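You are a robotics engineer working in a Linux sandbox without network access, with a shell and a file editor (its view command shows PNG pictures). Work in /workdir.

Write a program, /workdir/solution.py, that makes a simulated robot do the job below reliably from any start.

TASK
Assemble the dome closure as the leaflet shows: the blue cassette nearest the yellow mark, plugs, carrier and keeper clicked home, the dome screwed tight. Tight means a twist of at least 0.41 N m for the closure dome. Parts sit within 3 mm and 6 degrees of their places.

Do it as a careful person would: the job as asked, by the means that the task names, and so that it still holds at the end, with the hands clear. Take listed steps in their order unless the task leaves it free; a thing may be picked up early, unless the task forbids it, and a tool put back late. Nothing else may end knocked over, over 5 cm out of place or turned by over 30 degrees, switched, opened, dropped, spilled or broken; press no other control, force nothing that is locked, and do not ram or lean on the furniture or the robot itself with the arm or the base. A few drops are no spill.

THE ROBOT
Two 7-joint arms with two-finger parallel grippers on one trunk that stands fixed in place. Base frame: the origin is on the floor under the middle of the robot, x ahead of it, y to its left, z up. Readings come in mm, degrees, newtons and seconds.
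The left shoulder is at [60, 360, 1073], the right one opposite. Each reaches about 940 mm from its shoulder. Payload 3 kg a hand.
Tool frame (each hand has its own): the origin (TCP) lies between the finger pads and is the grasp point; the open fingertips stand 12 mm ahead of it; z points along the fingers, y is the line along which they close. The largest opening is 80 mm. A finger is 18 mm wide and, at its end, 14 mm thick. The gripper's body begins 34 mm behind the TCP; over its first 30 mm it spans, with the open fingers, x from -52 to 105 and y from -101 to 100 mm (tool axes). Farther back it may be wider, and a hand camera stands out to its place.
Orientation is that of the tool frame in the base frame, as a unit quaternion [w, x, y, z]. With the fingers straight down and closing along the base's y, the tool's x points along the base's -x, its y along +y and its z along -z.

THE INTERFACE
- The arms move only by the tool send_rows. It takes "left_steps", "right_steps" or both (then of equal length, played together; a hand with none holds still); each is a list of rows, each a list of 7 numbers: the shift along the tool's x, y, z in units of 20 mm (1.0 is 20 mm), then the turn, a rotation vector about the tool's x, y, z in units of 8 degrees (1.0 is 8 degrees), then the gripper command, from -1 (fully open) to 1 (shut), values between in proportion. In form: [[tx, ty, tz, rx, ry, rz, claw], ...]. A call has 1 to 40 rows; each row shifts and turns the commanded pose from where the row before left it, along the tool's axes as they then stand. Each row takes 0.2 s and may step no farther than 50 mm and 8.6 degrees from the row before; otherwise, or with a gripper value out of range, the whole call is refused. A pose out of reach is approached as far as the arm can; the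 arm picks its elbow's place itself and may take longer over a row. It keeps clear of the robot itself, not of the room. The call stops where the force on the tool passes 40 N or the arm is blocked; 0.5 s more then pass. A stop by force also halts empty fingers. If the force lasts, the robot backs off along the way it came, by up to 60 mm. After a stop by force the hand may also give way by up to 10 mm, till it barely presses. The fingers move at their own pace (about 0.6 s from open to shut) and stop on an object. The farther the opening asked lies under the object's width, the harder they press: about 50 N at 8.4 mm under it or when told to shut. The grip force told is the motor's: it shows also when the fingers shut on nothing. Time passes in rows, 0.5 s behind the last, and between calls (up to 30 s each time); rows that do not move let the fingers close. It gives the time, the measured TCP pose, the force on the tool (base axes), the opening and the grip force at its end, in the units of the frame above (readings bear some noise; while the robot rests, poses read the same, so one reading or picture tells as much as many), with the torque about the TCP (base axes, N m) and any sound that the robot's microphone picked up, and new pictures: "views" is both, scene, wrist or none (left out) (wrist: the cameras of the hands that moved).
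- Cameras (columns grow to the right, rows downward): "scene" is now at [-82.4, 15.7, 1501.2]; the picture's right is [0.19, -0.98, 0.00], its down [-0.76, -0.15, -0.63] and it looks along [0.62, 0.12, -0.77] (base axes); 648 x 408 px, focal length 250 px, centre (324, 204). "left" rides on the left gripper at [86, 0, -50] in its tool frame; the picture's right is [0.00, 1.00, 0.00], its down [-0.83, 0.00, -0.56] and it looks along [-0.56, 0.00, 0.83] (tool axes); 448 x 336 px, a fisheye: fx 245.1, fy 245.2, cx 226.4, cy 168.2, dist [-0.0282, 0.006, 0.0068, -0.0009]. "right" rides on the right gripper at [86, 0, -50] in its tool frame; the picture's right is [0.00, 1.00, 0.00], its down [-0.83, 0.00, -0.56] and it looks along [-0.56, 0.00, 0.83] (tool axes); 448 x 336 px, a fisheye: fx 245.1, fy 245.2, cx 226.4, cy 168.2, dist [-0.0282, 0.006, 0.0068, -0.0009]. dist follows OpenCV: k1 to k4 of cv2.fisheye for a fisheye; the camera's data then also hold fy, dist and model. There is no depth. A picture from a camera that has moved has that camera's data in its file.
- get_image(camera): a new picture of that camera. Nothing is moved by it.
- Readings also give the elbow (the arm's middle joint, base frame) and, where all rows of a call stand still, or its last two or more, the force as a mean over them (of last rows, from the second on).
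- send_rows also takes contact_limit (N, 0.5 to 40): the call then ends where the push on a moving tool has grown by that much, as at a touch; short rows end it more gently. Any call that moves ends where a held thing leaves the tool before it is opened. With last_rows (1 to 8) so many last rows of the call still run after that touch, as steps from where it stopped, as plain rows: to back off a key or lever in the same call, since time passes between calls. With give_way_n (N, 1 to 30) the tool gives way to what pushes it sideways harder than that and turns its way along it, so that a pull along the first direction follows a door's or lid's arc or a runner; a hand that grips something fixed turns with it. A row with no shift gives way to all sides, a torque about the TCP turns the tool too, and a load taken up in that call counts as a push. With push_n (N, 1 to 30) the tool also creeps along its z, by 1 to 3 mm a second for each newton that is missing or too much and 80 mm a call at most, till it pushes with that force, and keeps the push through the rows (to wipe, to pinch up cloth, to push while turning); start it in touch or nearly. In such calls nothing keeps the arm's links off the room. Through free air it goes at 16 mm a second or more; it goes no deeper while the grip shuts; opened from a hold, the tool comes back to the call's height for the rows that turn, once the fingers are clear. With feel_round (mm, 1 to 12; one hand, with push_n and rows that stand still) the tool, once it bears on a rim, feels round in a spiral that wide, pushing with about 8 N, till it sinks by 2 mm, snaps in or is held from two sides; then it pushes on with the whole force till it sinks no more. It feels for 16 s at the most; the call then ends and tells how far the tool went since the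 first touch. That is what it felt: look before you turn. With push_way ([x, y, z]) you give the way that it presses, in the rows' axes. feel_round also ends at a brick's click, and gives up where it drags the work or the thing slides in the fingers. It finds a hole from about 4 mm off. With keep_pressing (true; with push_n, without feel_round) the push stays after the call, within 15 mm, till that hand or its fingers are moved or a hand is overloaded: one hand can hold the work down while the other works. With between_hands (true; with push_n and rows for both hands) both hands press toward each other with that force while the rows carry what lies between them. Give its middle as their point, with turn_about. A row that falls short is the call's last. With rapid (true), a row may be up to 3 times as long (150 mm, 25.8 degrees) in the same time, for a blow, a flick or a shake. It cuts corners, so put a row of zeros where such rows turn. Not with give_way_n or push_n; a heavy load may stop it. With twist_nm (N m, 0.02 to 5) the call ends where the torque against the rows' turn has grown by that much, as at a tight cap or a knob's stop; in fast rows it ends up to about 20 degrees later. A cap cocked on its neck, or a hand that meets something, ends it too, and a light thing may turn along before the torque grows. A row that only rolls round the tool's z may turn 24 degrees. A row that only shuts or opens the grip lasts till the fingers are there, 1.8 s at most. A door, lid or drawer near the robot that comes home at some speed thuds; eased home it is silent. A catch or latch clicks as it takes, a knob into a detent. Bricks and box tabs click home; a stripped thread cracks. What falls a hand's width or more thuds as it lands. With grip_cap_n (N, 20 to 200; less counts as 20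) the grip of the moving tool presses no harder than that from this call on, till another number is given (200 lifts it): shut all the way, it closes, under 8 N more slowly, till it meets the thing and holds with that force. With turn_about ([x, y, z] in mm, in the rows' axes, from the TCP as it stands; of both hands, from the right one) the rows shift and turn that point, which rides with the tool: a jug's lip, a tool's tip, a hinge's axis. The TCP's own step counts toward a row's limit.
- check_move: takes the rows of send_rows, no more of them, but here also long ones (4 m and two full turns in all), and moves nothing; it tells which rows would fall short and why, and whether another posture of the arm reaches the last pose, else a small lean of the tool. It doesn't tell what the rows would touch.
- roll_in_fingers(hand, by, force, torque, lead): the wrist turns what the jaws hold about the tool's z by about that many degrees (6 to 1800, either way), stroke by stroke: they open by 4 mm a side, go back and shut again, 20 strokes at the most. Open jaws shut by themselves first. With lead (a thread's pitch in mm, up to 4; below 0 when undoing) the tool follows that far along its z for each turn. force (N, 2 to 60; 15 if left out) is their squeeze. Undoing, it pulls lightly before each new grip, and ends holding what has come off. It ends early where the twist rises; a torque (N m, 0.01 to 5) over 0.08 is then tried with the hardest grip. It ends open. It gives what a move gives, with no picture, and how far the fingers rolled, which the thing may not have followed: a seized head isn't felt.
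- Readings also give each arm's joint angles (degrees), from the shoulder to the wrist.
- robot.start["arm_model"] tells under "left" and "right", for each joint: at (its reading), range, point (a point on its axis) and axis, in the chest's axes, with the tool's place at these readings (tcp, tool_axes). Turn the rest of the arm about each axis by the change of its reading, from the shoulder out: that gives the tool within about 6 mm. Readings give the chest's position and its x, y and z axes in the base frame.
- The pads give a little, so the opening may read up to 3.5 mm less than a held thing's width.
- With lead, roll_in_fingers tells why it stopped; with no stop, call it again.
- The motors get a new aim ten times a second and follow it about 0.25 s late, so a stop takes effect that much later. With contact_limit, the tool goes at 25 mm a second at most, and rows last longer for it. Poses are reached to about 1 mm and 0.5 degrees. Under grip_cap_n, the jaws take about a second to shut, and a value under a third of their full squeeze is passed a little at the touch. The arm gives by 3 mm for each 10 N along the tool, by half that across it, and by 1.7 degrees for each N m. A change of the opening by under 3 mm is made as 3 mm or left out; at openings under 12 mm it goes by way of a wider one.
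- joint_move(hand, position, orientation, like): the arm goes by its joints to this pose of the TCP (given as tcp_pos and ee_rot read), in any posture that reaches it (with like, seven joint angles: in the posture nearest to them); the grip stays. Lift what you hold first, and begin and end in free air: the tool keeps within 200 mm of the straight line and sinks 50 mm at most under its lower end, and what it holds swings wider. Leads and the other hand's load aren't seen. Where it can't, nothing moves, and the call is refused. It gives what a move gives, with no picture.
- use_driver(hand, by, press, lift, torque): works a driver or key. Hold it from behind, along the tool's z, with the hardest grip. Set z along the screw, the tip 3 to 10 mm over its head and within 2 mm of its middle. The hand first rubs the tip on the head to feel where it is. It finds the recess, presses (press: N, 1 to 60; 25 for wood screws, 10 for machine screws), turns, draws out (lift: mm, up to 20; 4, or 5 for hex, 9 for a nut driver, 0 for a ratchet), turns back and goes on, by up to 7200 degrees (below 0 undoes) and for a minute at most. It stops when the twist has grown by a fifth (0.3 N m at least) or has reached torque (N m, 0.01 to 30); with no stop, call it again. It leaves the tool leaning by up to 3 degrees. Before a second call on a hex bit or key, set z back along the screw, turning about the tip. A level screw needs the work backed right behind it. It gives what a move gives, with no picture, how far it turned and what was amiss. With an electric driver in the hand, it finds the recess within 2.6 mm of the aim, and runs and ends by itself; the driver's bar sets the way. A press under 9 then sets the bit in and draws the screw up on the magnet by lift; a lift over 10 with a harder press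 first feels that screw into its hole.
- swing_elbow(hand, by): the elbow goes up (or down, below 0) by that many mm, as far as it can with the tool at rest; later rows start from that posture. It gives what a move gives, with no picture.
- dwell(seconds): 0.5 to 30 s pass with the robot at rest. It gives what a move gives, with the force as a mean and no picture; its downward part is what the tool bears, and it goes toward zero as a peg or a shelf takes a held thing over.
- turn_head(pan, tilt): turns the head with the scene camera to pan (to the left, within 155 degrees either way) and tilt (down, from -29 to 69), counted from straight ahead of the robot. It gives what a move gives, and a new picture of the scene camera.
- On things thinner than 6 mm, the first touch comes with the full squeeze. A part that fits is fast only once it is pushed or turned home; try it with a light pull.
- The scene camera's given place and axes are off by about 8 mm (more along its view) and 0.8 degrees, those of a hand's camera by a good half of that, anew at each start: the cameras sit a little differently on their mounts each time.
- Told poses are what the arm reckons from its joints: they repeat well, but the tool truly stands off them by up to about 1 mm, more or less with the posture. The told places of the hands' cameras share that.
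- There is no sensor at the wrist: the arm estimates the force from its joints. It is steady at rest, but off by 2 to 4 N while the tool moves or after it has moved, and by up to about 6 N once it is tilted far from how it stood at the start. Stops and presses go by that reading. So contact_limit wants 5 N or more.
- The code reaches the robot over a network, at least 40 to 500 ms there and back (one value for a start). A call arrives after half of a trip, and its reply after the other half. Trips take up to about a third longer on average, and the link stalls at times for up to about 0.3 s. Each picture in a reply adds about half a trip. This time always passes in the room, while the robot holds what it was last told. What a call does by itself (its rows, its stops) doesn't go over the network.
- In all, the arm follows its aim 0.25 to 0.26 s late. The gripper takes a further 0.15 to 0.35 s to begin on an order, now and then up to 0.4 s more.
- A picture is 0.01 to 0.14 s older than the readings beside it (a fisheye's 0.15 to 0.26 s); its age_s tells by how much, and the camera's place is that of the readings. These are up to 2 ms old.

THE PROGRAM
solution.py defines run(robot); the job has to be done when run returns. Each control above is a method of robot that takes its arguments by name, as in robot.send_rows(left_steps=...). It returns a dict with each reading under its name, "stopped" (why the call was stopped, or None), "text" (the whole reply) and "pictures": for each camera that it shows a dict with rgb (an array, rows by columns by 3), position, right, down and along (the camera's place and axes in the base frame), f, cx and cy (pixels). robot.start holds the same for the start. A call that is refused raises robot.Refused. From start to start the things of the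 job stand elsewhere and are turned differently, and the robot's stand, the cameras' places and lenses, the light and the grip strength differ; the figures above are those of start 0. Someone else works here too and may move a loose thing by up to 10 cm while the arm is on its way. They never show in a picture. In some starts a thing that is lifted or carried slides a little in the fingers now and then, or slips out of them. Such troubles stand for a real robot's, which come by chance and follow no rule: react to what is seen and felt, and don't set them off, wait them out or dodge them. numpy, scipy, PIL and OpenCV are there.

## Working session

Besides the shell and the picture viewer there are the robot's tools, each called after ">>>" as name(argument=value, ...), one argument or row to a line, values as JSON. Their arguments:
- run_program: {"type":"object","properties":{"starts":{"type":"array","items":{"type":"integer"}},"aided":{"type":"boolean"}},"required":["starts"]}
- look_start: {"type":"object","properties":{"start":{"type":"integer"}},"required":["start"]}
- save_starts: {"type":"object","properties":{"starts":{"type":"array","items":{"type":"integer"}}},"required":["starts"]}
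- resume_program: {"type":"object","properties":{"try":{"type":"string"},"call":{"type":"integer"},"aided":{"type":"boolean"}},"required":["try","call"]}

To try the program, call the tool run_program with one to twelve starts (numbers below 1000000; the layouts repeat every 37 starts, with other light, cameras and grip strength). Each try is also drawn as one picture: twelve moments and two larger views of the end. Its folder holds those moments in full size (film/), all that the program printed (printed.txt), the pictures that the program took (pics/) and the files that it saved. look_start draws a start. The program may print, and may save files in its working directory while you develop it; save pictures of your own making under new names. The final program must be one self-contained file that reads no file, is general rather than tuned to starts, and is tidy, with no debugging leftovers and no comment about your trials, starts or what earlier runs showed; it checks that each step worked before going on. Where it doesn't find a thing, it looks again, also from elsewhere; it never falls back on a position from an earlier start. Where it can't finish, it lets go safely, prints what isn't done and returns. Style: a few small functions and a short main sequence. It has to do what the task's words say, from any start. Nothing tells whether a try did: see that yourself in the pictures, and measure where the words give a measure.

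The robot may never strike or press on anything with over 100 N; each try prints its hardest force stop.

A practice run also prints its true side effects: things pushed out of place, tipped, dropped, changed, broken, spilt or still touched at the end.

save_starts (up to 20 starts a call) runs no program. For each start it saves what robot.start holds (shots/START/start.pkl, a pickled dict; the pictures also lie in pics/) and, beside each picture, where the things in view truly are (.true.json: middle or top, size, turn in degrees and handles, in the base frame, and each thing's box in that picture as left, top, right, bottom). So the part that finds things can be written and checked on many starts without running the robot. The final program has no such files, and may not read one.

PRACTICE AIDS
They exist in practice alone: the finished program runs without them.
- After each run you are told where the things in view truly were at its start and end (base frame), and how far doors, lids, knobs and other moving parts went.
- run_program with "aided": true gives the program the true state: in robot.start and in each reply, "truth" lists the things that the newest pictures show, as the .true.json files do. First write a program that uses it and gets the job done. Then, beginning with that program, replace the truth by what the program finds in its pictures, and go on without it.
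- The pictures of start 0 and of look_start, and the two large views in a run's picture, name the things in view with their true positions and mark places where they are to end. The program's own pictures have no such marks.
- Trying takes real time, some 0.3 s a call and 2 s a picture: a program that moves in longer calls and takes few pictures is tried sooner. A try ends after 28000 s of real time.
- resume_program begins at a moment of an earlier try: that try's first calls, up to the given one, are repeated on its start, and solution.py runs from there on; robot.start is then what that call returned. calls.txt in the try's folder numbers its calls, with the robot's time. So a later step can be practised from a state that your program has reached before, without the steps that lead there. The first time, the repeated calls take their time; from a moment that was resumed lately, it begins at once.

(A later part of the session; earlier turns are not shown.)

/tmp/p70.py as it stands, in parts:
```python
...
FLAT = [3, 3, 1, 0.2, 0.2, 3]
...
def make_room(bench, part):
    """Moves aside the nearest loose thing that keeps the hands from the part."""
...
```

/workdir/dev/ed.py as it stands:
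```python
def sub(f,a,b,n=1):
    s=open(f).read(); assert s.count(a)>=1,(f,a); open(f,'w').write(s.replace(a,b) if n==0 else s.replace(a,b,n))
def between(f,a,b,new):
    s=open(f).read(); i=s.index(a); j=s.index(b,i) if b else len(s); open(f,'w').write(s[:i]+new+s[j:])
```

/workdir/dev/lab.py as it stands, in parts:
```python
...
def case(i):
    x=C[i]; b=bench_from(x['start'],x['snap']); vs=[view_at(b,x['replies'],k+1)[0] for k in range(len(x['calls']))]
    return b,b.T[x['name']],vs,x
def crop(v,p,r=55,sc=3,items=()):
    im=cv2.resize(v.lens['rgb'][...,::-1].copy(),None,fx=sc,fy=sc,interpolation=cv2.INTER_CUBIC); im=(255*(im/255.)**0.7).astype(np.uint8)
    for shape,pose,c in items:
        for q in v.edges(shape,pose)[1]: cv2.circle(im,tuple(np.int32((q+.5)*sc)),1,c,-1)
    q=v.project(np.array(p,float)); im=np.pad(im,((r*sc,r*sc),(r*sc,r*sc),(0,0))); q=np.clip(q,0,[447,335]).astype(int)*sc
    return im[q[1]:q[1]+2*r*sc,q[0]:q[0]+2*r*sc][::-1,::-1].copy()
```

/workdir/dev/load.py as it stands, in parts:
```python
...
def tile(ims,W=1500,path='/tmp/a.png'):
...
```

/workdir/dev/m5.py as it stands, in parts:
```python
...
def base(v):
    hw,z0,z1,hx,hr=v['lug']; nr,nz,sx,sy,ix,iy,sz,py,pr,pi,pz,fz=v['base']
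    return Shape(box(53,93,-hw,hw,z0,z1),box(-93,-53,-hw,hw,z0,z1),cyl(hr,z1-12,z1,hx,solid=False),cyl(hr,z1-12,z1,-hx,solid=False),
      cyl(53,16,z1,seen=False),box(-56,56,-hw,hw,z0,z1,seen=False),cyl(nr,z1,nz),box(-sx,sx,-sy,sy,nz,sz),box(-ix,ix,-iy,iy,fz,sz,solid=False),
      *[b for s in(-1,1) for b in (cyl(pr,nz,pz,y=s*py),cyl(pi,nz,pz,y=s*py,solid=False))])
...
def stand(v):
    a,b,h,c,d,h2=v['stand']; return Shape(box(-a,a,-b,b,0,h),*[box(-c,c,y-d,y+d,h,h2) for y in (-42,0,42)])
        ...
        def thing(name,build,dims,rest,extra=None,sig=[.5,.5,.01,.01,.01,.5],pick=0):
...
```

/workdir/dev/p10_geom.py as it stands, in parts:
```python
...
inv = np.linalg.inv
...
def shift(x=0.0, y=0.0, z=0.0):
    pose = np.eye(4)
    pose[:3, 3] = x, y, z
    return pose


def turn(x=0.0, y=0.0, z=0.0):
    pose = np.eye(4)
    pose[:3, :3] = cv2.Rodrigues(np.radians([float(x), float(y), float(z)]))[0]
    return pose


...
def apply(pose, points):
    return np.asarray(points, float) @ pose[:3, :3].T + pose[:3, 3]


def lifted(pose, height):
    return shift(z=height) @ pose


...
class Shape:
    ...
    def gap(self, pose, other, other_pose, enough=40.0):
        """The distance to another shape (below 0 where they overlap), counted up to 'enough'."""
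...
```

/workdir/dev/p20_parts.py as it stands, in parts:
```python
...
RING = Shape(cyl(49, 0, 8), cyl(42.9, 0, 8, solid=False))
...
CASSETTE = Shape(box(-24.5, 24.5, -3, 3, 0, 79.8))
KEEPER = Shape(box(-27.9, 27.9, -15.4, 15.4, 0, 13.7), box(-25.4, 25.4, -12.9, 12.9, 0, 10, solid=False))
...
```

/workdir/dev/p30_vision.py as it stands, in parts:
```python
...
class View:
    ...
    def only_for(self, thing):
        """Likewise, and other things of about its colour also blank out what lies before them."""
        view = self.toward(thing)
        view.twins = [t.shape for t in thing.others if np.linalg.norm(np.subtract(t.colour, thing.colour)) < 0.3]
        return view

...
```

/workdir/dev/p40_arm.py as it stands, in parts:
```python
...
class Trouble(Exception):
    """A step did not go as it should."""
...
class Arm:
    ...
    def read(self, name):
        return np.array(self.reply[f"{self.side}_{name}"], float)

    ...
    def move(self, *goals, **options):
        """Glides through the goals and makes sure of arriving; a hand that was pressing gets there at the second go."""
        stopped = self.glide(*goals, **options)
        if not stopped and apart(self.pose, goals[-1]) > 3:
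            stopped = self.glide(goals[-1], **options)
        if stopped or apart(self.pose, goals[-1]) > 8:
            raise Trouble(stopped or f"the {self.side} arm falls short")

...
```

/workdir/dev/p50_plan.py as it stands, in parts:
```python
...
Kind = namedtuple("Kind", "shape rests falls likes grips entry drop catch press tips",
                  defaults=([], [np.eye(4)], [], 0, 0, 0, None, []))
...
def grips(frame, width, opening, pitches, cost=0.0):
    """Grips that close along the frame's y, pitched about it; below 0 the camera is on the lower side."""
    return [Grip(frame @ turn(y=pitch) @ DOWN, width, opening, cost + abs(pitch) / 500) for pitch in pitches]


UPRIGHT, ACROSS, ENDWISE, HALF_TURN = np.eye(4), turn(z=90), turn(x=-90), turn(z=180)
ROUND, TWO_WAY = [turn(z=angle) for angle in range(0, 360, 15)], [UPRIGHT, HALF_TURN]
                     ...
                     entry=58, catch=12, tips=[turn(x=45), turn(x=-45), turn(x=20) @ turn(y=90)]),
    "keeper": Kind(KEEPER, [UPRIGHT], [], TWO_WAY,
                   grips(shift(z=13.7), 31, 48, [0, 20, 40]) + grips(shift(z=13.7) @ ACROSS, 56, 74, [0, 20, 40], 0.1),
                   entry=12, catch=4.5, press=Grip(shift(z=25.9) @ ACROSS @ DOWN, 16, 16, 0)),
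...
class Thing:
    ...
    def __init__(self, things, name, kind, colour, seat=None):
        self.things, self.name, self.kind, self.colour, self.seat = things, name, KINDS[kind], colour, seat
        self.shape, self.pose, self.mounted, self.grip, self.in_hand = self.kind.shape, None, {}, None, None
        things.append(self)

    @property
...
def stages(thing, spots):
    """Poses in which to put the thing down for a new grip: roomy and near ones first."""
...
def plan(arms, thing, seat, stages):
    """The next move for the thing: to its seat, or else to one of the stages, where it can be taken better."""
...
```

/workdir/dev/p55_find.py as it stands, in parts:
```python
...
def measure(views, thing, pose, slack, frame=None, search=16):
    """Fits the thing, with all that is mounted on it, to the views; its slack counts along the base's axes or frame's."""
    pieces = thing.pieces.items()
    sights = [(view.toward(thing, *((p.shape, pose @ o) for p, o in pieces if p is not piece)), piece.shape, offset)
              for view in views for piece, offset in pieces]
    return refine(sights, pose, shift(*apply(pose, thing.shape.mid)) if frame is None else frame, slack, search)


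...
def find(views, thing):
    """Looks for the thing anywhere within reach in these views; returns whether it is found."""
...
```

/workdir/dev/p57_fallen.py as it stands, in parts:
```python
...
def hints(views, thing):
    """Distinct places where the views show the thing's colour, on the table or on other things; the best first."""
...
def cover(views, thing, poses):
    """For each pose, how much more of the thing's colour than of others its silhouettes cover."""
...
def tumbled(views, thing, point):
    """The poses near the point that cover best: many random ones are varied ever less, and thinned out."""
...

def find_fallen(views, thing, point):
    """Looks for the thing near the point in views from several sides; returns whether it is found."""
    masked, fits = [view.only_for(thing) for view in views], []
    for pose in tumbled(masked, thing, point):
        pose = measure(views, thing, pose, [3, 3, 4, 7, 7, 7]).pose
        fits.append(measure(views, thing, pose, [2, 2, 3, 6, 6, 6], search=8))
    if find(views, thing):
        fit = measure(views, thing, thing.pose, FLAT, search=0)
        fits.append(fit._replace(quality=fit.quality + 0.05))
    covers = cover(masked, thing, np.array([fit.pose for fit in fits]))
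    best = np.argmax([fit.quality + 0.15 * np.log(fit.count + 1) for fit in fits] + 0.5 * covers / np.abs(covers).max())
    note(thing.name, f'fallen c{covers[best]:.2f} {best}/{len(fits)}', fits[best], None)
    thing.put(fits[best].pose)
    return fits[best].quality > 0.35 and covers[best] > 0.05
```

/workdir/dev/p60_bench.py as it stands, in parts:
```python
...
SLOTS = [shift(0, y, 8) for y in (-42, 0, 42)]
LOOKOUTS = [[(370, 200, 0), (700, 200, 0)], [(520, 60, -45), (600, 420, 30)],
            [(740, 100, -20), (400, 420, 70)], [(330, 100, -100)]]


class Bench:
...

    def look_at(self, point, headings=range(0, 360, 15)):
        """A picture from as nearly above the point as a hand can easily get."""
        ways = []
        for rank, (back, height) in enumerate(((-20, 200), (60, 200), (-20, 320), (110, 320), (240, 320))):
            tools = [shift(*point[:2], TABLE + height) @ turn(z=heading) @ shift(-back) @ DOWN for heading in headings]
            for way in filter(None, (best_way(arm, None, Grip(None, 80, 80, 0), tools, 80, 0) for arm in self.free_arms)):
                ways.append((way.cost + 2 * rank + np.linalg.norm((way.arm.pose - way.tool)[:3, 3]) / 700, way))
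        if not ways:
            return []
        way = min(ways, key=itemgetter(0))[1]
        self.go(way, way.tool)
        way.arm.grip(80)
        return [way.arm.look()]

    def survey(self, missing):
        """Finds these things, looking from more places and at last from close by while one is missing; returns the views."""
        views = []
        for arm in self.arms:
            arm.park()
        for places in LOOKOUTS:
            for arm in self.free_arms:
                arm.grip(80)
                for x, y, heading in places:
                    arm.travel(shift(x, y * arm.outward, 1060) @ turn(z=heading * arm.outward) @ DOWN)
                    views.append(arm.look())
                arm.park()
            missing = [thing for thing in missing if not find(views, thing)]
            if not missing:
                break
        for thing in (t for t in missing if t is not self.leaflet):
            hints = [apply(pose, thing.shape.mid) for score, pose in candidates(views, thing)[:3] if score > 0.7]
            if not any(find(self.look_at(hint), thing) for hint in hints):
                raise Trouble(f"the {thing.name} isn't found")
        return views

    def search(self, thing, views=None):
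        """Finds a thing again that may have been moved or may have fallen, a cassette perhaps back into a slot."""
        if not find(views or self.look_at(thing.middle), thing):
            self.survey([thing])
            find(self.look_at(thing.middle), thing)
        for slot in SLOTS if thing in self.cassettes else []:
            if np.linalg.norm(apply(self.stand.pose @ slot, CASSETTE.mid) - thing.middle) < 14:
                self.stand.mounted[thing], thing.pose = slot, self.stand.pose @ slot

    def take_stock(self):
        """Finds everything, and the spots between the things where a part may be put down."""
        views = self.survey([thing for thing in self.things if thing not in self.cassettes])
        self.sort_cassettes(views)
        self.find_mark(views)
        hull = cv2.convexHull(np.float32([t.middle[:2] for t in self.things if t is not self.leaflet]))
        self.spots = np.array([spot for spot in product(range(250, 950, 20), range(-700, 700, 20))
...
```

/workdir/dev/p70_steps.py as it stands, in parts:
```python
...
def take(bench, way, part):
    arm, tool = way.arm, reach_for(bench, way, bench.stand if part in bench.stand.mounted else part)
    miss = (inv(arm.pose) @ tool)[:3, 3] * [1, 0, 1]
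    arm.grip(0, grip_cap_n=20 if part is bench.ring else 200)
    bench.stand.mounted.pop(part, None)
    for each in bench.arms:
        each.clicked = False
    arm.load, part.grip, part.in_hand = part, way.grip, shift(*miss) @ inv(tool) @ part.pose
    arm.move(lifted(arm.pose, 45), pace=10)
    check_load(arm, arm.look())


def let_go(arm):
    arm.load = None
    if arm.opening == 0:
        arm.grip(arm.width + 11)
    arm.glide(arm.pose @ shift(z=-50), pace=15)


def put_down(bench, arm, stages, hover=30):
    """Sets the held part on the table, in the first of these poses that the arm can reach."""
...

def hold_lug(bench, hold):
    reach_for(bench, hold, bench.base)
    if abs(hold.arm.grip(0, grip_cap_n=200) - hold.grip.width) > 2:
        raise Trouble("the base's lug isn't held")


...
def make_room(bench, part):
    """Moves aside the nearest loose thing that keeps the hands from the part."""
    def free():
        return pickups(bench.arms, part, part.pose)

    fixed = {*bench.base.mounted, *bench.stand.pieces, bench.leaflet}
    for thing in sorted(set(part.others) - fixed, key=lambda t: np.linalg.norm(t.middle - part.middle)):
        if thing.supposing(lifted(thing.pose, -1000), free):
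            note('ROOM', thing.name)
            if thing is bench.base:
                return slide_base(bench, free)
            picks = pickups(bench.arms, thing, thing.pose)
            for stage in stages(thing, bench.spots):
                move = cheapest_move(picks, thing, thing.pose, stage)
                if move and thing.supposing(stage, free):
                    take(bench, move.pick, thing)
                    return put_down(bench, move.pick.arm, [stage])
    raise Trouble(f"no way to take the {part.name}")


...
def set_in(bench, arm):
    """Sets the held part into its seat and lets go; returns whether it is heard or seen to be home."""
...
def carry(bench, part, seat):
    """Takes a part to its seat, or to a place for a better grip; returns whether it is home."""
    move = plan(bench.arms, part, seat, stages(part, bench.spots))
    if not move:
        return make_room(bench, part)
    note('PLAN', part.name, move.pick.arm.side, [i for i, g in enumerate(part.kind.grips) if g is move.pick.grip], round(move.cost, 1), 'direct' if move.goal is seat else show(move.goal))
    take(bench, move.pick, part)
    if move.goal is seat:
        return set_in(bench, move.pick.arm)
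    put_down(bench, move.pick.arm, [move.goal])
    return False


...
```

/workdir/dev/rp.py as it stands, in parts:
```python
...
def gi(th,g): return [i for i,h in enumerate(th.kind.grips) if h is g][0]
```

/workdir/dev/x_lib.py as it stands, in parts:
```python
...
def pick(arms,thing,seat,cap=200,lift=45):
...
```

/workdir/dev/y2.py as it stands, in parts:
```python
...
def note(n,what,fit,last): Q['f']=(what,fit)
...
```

```bash
cd /workdir/dev; mkdir -p ../bak9; cp p*.py ../bak9/; cat rp.py | head -60; cat x_lab.py | head -60
python - <<'E'
from ed import *
between('p57_fallen.py','def find_fallen',None,'''def find_fallen(views, thing, point):
    """Looks for the thing near the point in views from several sides; returns whether it is found."""
    masked, last, fits = [view.only_for(thing) for view in views], thing.pose, []
    for pose in tumbled(masked, thing, point):
        pose = measure(views, thing, pose, [3, 3, 4, 7, 7, 7]).pose
        if thing.shape is RING and pose[2, 2] < 0:
            pose = pose @ shift(z=8) @ turn(x=180)
        fits.append(measure(views, thing, pose, [2, 2, 3, 6, 6, 6], search=8))
    if find(views, thing):
        fit = measure(views, thing, thing.pose, FLAT, search=0)
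        fits.append(fit._replace(quality=fit.quality + 0.03))
    covers = cover(masked, thing, np.array([fit.pose for fit in fits]))
    best = np.argmax([fit.quality + 0.2 * np.log(fit.count + 1) for fit in fits] + 0.5 * covers / np.abs(covers).max())
    note(thing.name, f'fallen c{covers[best]:.2f} {best}/{len(fits)}', fits[best], None)
    found = fits[best].quality > 0.35 and covers[best] > 0.05
    thing.pose = fits[best].pose if found else last
    return found
''')
sub('p50_plan.py','''Kind(KEEPER, [UPRIGHT], [], TWO_WAY,
                   grips(shift(z=13.7), 31, 48, [0, 20, 40]) + grips(shift(z=13.7) @ ACROSS, 56, 74, [0, 20, 40], 0.1),''','''Kind(KEEPER, [UPRIGHT, shift(z=15.4) @ turn(x=90)], [], TWO_WAY,
                   grips(shift(z=13.7), 31, 48, [0, 20, 40]) + grips(shift(z=13.7) @ ACROSS, 56, 74, [0, 20, 40], 0.1) +
                   grips(shift(z=7) @ ACROSS, 56, 74, [-45, -115], 1.0),''')
sub('p50_plan.py','''self.kind.shape, None, {}, None, None
''','''self.kind.shape, None, {}, None, None
        self.astray = False  # whether it may have fallen
''')
E
grep -n "astray" p*.py
```

```text
# offline replay helpers: L,start,N=run_of(name); b=bench_at(start,N,call); v=view_at(b,L,call)
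exec(open('/workdir/dev/load.py').read()); exec(open('/workdir/dev/x_truth.py').read())
import sys
def say(*a): pass
class R: Refused=Exception
def run_of(name):
    d=sorted(glob.glob(f'/workdir/runs/{name}*'))[0]
    return (pickle.load(open(d+'/log.pkl','rb')),*pickle.load(open(d+'/notes.pkl','rb')))
def bench_from(start,s):
    r=R(); r.start=start; b=Bench(r); T={t.name:t for t in b.things}; b.spots=s['spots']; b.T=T
    for n,(pose,m,ih,g) in s['things'].items():
        t=T[n]; t.pose=pose; t.mounted={T[k]:o for k,o in m.items()}; t.in_hand=ih; t.grip=t.kind.grips[g[0]] if g and g[0]<len(t.kind.grips) else None
    for a,(mount,op,load,reply) in zip(b.arms,s['arms']): a.mount=mount; a.opening=op; a.load=T.get(load); a.reply=reply
    return b
def bench_at(start,N,call): return bench_from(start,[s for _,s in N if s['n']>=call][0] if N[-1][1]['n']>=call else N[-1][1])
def view_at(b,L,call):
    r=L[call-1][2]; side=list(r['pictures'])[0]; a=b.arms[side=='right']; a.reply=r
    return View(r['pictures'][side],a.pose@a.mount,[(fingers(round(a.width)),a.pose)]),a
def overlay(v,items,sc=4,pad=25):
    im=cv2.resize(v.lens['rgb'][...,::-1].copy(),None,fx=sc,fy=sc,interpolation=cv2.INTER_CUBIC); im=(255*(im/255.)**0.7).astype(np.uint8); P=[]
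    for shape,pose,c in items:
        px=v.edges(shape,pose)[1]; P+=list(px)
        for p in px: cv2.circle(im,tuple(np.int32((p+.5)*sc)),1,c,-1)
    if not P: return im[::-sc,::-sc]
    lo=np.maximum(np.min(P,0)-pad,0).astype(int)*sc; hi=(np.max(P,0)+pad).astype(int)*sc
    return im[lo[1]:hi[1],lo[0]:hi[0]][::-1,::-1]
def gi(th,g): return [i for i,h in enumerate(th.kind.grips) if h is g][0]

def run(robot):
    import random
    rng=random.Random(int(sum(robot.start['left_tcp_pos'])*10)); bench=Bench(robot); data=[]
    for arm in bench.arms: arm.calibrate()
    bench.take_stock(); rest=[bench.keeper,bench.carrier,*bench.plugs,bench.ring,bench.dome]; rng.shuffle(rest)
    for part in bench.cassettes+rest[:4]:
        try:
            sought=bench.stand if part in bench.stand.mounted else part
            bench.search(sought)
            move=plan(bench.arms,part,lifted(bench.base.pose@part.seat,part.kind.drop),stages(part,bench.spots))
            if not move: continue
            arm=move.pick.arm; take(bench,move.pick,part)
            target=bench.base.middle if part in bench.cassettes or rng.random()<.5 else bench.stand.middle
            d=(target-part.middle)*[1,1,0]; n=np.linalg.norm(d)
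            d=apply(turn(z=rng.uniform(-40,40)),d/n*rng.uniform(10,110)) if part in bench.cassettes else d+[rng.gauss(0,35),rng.gauss(0,35),0]
            goal=shift(*d)@lifted(arm.pose,rng.uniform(10,35)); ang,st=arm.chain.postures(goal[None])
            if np.isfinite(st[0]):
                goal=lifted(goal,arm.headroom(goal,arm.chain.forward(ang)[1][0])); arm.travel(goal)
            held=part.pose; arm.load=None; arm.grip(arm.width+6); arm.grip(arm.width+6); arm.glide(lifted(arm.pose,40)); part.pose=None
            key='plug' if 'plug' in part.name else part.name.split()[0]; mid=apply(held,part.shape.mid)
            bench.look_at(mid); tr=sorted([t for t in arm.robot.r and LOG[-1][2]['truth'] if key in t['name']],key=lambda t:np.linalg.norm(mid-t['centre']))
            if not tr or tr[0]['centre'][2]<700: continue
            calls=[len(LOG)]; p=np.array(tr[0]['centre'])+[rng.gauss(0,6),rng.gauss(0,6),0]
            for h in (0,120,240):
                if bench.look_at(p,[h-30,h,h+30]): calls.append(len(LOG))
            note('LAB',part.name,tr[0]['centre'],tr[0]['tilt'],calls)
            data.append(dict(name=part.name,held=held,truth=tr[0],calls=calls,snap=snapshot()))
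        except Trouble as e:
            print(part.name,e,'again'); 
            with suppress(Trouble): clear_hands(bench)
    pickle.dump(data,open('lab.pkl','wb'))
    print('Stopped:',[(d['name'][:5],round(d['truth']['centre'][2]-740),d['truth']['tilt']) for d in data])
p50_plan.py:67:        self.astray = False  # whether it may have fallen
```

```bash
cd /workdir/dev; export OMP_NUM_THREADS=1 OPENBLAS_NUM_THREADS=1
python - <<'E'
from ed import *
sub('p60_bench.py','''            [(740, 100, -20), (400, 420, 70)], [(330, 100, -100)]]
''','''            [(740, 100, -20), (400, 420, 70)], [(330, 100, -100)]]
STANCES = [(-20, 200), (60, 200), (-20, 320), (110, 320), (240, 320)]  # how far back from a point, and how high
''')
sub('p60_bench.py','''headings=range(0, 360, 15)):''','''headings=range(0, 360, 15), stances=STANCES):''')
sub('p60_bench.py','''enumerate(((-20, 200), (60, 200), (-20, 320), (110, 320), (240, 320))):''','''enumerate(stances):''')
between('p60_bench.py','''        for thing in (t for t in missing if t is not self.leaflet):''','''        for slot in SLOTS if''','''        for thing in (t for t in missing if t is not self.leaflet):
            if not self.hunt(views, thing):
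                raise Trouble(f"the {thing.name} isn't found")
        return views

    def hunt(self, views, thing):
        """Looks from three sides at each place where the views hint at the thing; returns whether it is found."""
        for point in hints(views, thing)[:3]:
            around = [view for side in (0, 120, 240) for view in
                      self.look_at(point, range(side - 30, side + 31, 15), STANCES[3 if thing is self.dome else 1:])]
            if find_fallen(around, thing, point) if thing in self.parts else find(around, thing):
                return True
        return False

    def search(self, thing, views=None):
        """Finds a thing again that may have been moved or may have fallen, a cassette perhaps back into a slot."""
        locate = self.hunt if thing.astray else find
        if not locate(views or self.look_at(thing.middle), thing):
            self.survey([thing])
            locate(self.look_at(thing.middle), thing)
''')
sub('p60_bench.py','''        for slot in SLOTS if thing in self.cassettes else []:
            if np.linalg.norm(apply(self.stand.pose @ slot, CASSETTE.mid) - thing.middle) < 14:
''','''        for slot in SLOTS if thing in self.cassettes else []:
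            vacant = all(slot is not taken for taken in self.stand.mounted.values())
            if vacant and np.linalg.norm(apply(self.stand.pose @ slot, CASSETTE.mid) - thing.middle) < 14:
''')
sub('p70_steps.py','''    arm.load, part.grip, part.in_hand = part, way.grip, shift(*miss) @ inv(tool) @ part.pose
''','''    arm.load, part.grip, part.in_hand, part.astray = part, way.grip, shift(*miss) @ inv(tool) @ part.pose, True
''')
sub('p70_steps.py','''    let_go(arm)
    part.pose = way.tool @ part.in_hand
''','''    let_go(arm)
    part.pose, part.astray = way.tool @ part.in_hand, False
''')
E
sed -n 48,85p p60_bench.py; cat load.py
```

```text
        """A picture from as nearly above the point as a hand can easily get."""
        ways = []
        for rank, (back, height) in enumerate(stances):
            tools = [shift(*point[:2], TABLE + height) @ turn(z=heading) @ shift(-back) @ DOWN for heading in headings]
            for way in filter(None, (best_way(arm, None, Grip(None, 80, 80, 0), tools, 80, 0) for arm in self.free_arms)):
                ways.append((way.cost + 2 * rank + np.linalg.norm((way.arm.pose - way.tool)[:3, 3]) / 700, way))
        if not ways:
            return []
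        way = min(ways, key=itemgetter(0))[1]
        self.go(way, way.tool)
        way.arm.grip(80)
        return [way.arm.look()]

    def survey(self, missing):
        """Finds these things, looking from more places and at last from close by while one is missing; returns the views."""
        views = []
        for arm in self.arms:
            arm.park()
        for places in LOOKOUTS:
            for arm in self.free_arms:
                arm.grip(80)
                for x, y, heading in places:
                    arm.travel(shift(x, y * arm.outward, 1060) @ turn(z=heading * arm.outward) @ DOWN)
                    views.append(arm.look())
                arm.park()
            missing = [thing for thing in missing if not find(views, thing)]
            if not missing:
                break
        for thing in (t for t in missing if t is not self.leaflet):
            if not self.hunt(views, thing):
                raise Trouble(f"the {thing.name} isn't found")
        return views

    def hunt(self, views, thing):
        """Looks from three sides at each place where the views hint at the thing; returns whether it is found."""
        for point in hints(views, thing)[:3]:
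            around = [view for side in (0, 120, 240) for view in
                      self.look_at(point, range(side - 30, side + 31, 15), STANCES[3 if thing is self.dome else 1:])]
import pickle,time,json,glob
for f in sorted(glob.glob('/workdir/dev/p[0-9]*.py')): exec(open(f).read())
np.set_printoptions(precision=2,suppress=True,linewidth=200)
def start_of(s): return pickle.load(open(f'/workdir/shots/{s}/start.pkl','rb'))
def things_of(s):
    th={}
    for c in ['scene','left','right']:
        for t in json.load(open(f'/workdir/shots/{s}/pics/000_{c}.true.json'))['things']: th[(t['name'],tuple(t['centre']))]=t
    return list(th.values())
def tile(ims,W=1500,path='/tmp/a.png'):
    rows=[[]]
    for im in ims:
        if rows[-1] and sum(i.shape[1] for i in rows[-1])+im.shape[1]>W: rows.append([])
        rows[-1].append(im)
    W=max(sum(i.shape[1] for i in r) for r in rows); out=[]
    for r in rows:
        H=max(i.shape[0] for i in r); R=np.hstack([np.pad(i,((0,H-i.shape[0]),(0,0),(0,0))) for i in r]); out.append(np.pad(R,((0,0),(0,W-R.shape[1]),(0,0))))
    cv2.imwrite(path,np.vstack(out))
def note(*a): pass
```

```bash
cd /workdir/dev; export OMP_NUM_THREADS=1 OPENBLAS_NUM_THREADS=1
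python - <<'E'
from ed import *
sub('p70_steps.py','''    part.pose, part.astray = way.tool @ part.in_hand, False
''','''    part.pose = way.tool @ part.in_hand
''')
sub('p70_steps.py','''def hold_lug(bench, hold):''','''def restage(bench, move, part):
    take(bench, move.pick, part)
    put_down(bench, move.pick.arm, [move.goal])
    part.astray = False


def hold_lug(bench, hold):''')
sub('p70_steps.py','''                    take(bench, move.pick, thing)
                    return put_down(bench, move.pick.arm, [stage])
''','''                    return restage(bench, move, thing)
''')
sub('p70_steps.py','''    take(bench, move.pick, part)
    if move.goal is seat:
        return set_in(bench, move.pick.arm)
    put_down(bench, move.pick.arm, [move.goal])
    return False
''','''    if move.goal is not seat:
        return restage(bench, move, part)
    take(bench, move.pick, part)
    return set_in(bench, move.pick.arm)
''')
sub('p57_fallen.py','covers / np.abs(covers).max())','covers / np.abs(covers).max(initial=0.01))')
E
cat > z1.py <<'E'
exec(open('/workdir/dev/lab.py').read())
Q={}; out={}
def note(n,what=None,fit=None,last=None): Q['f']=(what,fit)
for i in eval(sys.argv[1]):
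    b,t,vs,x=case(i); c=np.array(x['truth']['centre']); t0=time.time()
    for o in t.others:
        if o.shape is t.shape and np.linalg.norm(o.middle-c)<10: o.pose=None
    H=hints(vs[:1],t); d=[np.linalg.norm((h-c)[:2]) for h in H]; k=int(np.argmin(d)) if d else -1
    ok=find_fallen(vs[-3:],t,H[k] if d and d[k]<60 else c); what,f=Q['f']; out[i]=t.pose
    m=plan(b.arms,t,lifted(b.base.pose@t.seat,t.kind.drop),stages(t,b.spots)) if ok else None
    print(i,x['name'][:7].ljust(7),f"hint {k}/{len(H)}",ok,what[7:],f"q{f.quality:.2f} E{(apply(f.pose,t.shape.mid)-c).round(0)} z{c[2]-740:.0f} t{np.degrees(np.arccos(f.pose[2,2])):.0f}/{x['truth']['tilt']}", m and (gi(t,m.pick.grip),round(m.cost,1),m.goal[2,3]>770),f"{time.time()-t0:.0f}s",flush=True)
pickle.dump(out,open(f'/tmp/z1_{sys.argv[2]}.pkl','wb'))
E
python z1.py "range(0,26)" a > /tmp/z1a.txt & python z1.py "range(26,52)" b > /tmp/z1b.txt; wait; cat /tmp/z1a.txt /tmp/z1b.txt
```

```text
0 green c hint 0/4 True c0.46 5/17 q0.59 E[-0. -0.  0.] z24 t89/90 (4, np.float64(2.0), np.False_) 19s
1 orange  hint 0/2 True c0.72 16/17 q0.72 E[-1.  0. -0.] z3 t90/90 (2, np.float64(2.4), np.True_) 10s
2 blue ca hint 0/3 True c1.13 0/17 q0.66 E[-1. -0. -1.] z16 t90/90 None 10s
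3 second  hint 1/3 True c1.02 15/17 q0.73 E[-1. -0.  2.] z8 t87/90 (4, np.float64(2.7), np.False_) 12s
4 keeper  hint 0/5 True c0.71 3/17 q0.54 E[0. 0. 5.] z7 t148/180 (7, np.float64(4.5), np.False_) 12s
5 carrier hint 0/4 True c0.51 0/16 q0.60 E[-0. -1.  1.] z28 t90/90 (8, np.float64(2.5), np.False_) 15s
6 green c hint 0/4 True c0.39 6/17 q0.64 E[-1. -1. -0.] z40 t179/0 (0, np.float64(0.4), np.True_) 10s
7 orange  hint 0/4 True c0.35 16/17 q0.67 E[-1. -0. -0.] z40 t0/0 (1, np.float64(0.2), np.True_) 11s
8 blue ca hint 0/3 True c1.06 1/17 q0.79 E[-1. -0.  0.] z9 t90/90 (3, np.float64(3.7), np.False_) 11s
9 first p hint 1/4 True c0.87 4/17 q0.74 E[-0. -1.  0.] z8 t88/90 (0, np.float64(2.0), np.True_) 11s
10 second  hint 0/3 True c0.95 5/17 q0.63 E[-1. -1. -0.] z37 t177/180 None 14s
11 keeper  hint 0/5 True c0.81 16/17 q0.65 E[ 1. -0. -0.] z7 t0/0 (0, np.float64(0.2), np.True_) 16s
12 green c hint 0/4 True c0.47 1/17 q0.76 E[-0.  0.  2.] z24 t90/90 (4, np.float64(2.3), np.False_) 16s
13 orange  hint 0/3 True c0.37 1/17 q0.66 E[0. 1. 1.] z48 t0/0 (0, np.float64(0.2), np.True_) 12s
14 blue ca hint 3/4 True c0.18 16/17 q0.86 E[-1.  0. -1.] z25 t90/90 (4, np.float64(1.8), np.False_) 18s
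15 ring    hint 0/3 True c0.88 5/16 q0.69 E[ 1. -0.  1.] z36 t43/43 (0, np.float64(2.7), np.True_) 14s
16 dome    hint 0/4 True c1.46 7/16 q0.62 E[-1. -0. -0.] z54 t96/96 (2, np.float64(0.7), np.True_) 16s
17 second  hint 0/4 True c0.79 4/16 q0.70 E[-2.  1. -2.] z19 t173/180 None 9s
18 green c hint 0/4 True c0.37 2/17 q0.64 E[-0. -0. -3.] z40 t180/0 (1, np.float64(0.5), np.True_) 13s
19 orange  hint 0/4 False c0.04 5/17 q0.38 E[-6. -5.  2.] z40 t165/0 None 11s
20 blue ca hint 1/4 True c0.34 16/17 q0.65 E[0. 1. 0.] z24 t90/90 (4, np.float64(1.8), np.False_) 14s
21 second  hint 1/4 True c1.08 0/17 q0.45 E[2. 0. 2.] z16 t129/90 None 10s
22 first p hint 0/3 True c0.74 1/17 q0.79 E[ 1.  0. -2.] z8 t93/90 (9, np.float64(3.3), np.False_) 9s
23 dome    hint 0/5 True c1.49 0/16 q0.67 E[ 0. -0. -1.] z53 t101/100 (2, np.float64(0.5), np.True_) 13s
24 green c hint 0/4 True c0.39 4/17 q0.57 E[ 1. -1. -2.] z40 t179/1 (0, np.float64(0.2), np.True_) 11s
25 orange  hint 0/4 True c0.34 11/17 q0.67 E[ 0. -1. -1.] z40 t1/1 (1, np.float64(0.2), np.True_) 10s
26 blue ca hint 0/3 True c1.05 14/17 q0.81 E[-1. -0. -2.] z17 t90/90 None 13s
27 dome    hint 0/4 True c1.50 5/17 q0.78 E[ 0.  0. -0.] z46 t90/90 (3, np.float64(0.5), np.True_) 12s
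28 carrier hint 1/4 True c0.56 3/17 q0.61 E[-0. -0. -1.] z15 t92/90 (5, np.float64(1.7), np.False_) 12s
29 keeper  hint 0/3 True c0.73 5/17 q0.54 E[-1. -0.  2.] z13 t62/180 (6, np.float64(1.7), np.True_) 9s
30 ring    hint 1/3 True c0.74 11/16 q0.73 E[-0.  0. -1.] z41 t33/33 (0, np.float64(2.6), np.True_) 12s
31 green c hint 0/5 True c0.77 16/17 q0.79 E[-0.  0.  0.] z3 t90/90 None 13s
32 orange  hint 0/3 True c0.28 16/17 q0.72 E[-0.  0. -0.] z48 t0/0 (1, np.float64(0.2), np.True_) 10s
33 blue ca hint 0/3 True c0.96 0/17 q0.67 E[ 0.  1. -2.] z9 t90/91 None 11s
34 second  hint 0/4 True c0.89 16/17 q0.73 E[-0. -0.  0.] z8 t90/90 (0, np.float64(1.1), np.True_) 11s
35 carrier hint 0/4 True c0.43 5/17 q0.66 E[-0. -1.  0.] z15 t90/90 (7, np.float64(2.2), np.False_) 13s
36 first p hint 1/2 True c0.82 6/17 q0.43 E[ 0. -1.  1.] z16 t81/90 None 13s
37 ring    hint 0/3 True c1.13 3/16 q0.67 E[-0.  1.  0.] z20 t19/18 (0, np.float64(1.9), np.True_) 19s
38 green c hint 0/5 True c0.84 16/17 q0.76 E[ 0. -0. -0.] z3 t90/90 None 15s
39 orange  hint 0/3 True c0.67 2/17 q0.71 E[-1. -2.  1.] z3 t90/90 None 14s
40 blue ca hint 0/4 True c1.13 8/17 q0.76 E[-0. -0.  0.] z20 t89/88 None 16s
41 ring    hint 0/2 True c1.11 3/16 q0.70 E[-1.  1.  0.] z19 t11/10 (0, np.float64(1.7), np.True_) 15s
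42 dome    hint 0/5 True c1.28 16/17 q0.69 E[-0. -0.  0.] z47 t90/90 (4, np.float64(3.7), np.True_) 10s
43 keeper  hint 0/4 True c0.87 16/17 q0.79 E[-0.  1.  0.] z7 t0/0 (2, np.float64(0.6), np.True_) 11s
44 carrier hint 1/5 True c0.60 4/17 q0.71 E[0. 0. 1.] z15 t90/90 (0, np.float64(1.8), np.True_) 12s
45 green c hint 0/3 True c0.80 16/17 q0.57 E[-0.  1.  0.] z3 t90/90 None 15s
46 orange  hint 1/3 True c0.51 4/17 q0.71 E[-0. -1. -1.] z8 t96/97 (3, np.float64(3.0), np.False_) 12s
47 blue ca hint 0/3 True c0.72 9/16 q0.63 E[ 1.  0. -1.] z48 t1/0 (0, np.float64(0.2), np.True_) 12s
48 second  hint 0/3 True c0.63 10/17 q0.43 E[-1.  0.  3.] z8 t107/90 None 12s
49 dome    hint 0/4 True c1.43 14/17 q0.78 E[-0. -0.  0.] z47 t90/90 (2, np.float64(0.4), np.True_) 12s
50 carrier hint 0/3 True c0.34 0/17 q0.71 E[-0. -0.  1.] z15 t90/90 (8, np.float64(1.9), np.False_) 14s
51 ring    hint 1/3 True c1.10 12/16 q0.63 E[-0.  1.  1.] z33 t4/4 (0, np.float64(0.9), np.True_) 13s
```

```bash
cd /workdir/dev; export OMP_NUM_THREADS=1 OPENBLAS_NUM_THREADS=1
cat > z2.py <<'E'
exec(open('/workdir/dev/lab.py').read())
P={**pickle.load(open('/tmp/z1_a.pkl','rb')),**pickle.load(open('/tmp/z1_b.pkl','rb'))}
class Done(Exception): pass
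def restage(bench,move,thing): raise Done('restage '+thing.name)
def hold_lug(bench,hold): raise Done('slide')
ims=[]
for i in [2,10,17,21,26,31,33,36,38,39,40,45,48,4,29,19]:
    b,t,vs,x=case(i); c=np.array(x['truth']['centre']); t.pose=P[i]; t0=time.time(); r='-'
    if t.pose is not None and i not in(4,29):
        try: make_room(b,t)
        except (Done,Trouble) as e: r=str(e)
    near=sorted((round(t.shape.gap(t.pose,o.shape,o.pose)),o.name) for o in t.others)[:3] if t.pose is not None else ''
    print(i,t.name,r,near,f'{time.time()-t0:.0f}s',flush=True)
    im=crop(vs[-1],c,r=70,sc=3); cv2.putText(im,f"{i}",(3,20),0,.7,(0,0,255),2); ims.append(im)
tile(ims,1700)
E
python z2.py
```

```text
2 blue cassette no way to take the blue cassette [(0, 'stand'), (40, 'base'), (40, 'carrier')] 0s
10 second plug no way to take the second plug [(0, 'stand'), (40, 'base'), (40, 'carrier')] 2s
17 second plug no way to take the second plug [(-2, 'stand'), (40, 'base'), (40, 'carrier')] 2s
21 second plug no way to take the second plug [(-2, 'stand'), (40, 'base'), (40, 'carrier')] 2s
26 blue cassette no way to take the blue cassette [(-1, 'stand'), (17, 'keeper'), (37, 'base')] 0s
31 green cassette restage carrier [(-1, 'second plug'), (9, 'stand'), (16, 'base')] 7s
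33 blue cassette no way to take the blue cassette [(2, 'carrier'), (2, 'second plug'), (3, 'base')] 0s
36 first plug no way to take the first plug [(2, 'stand'), (40, 'base'), (40, 'dome')] 2s
38 green cassette the base can't be moved to a better place [(2, 'stand'), (12, 'base'), (19, 'blue cassette')] 1s
39 orange cassette the base can't be moved to a better place [(-2, 'base'), (30, 'stand'), (40, 'blue cassette')] 1s
40 blue cassette no way to take the blue cassette [(0, 'base'), (1, 'stand'), (40, 'carrier')] 0s
45 green cassette restage carrier [(3, 'stand'), (6, 'carrier'), (29, 'base')] 2s
48 second plug the base can't be moved to a better place [(-2, 'base'), (40, 'carrier'), (40, 'dome')] 8s
4 keeper - [(23, 'stand'), (40, 'base'), (40, 'carrier')] 0s
29 keeper - [(14, 'stand'), (40, 'base'), (40, 'first plug')] 0s
19 orange cassette -  0s
```

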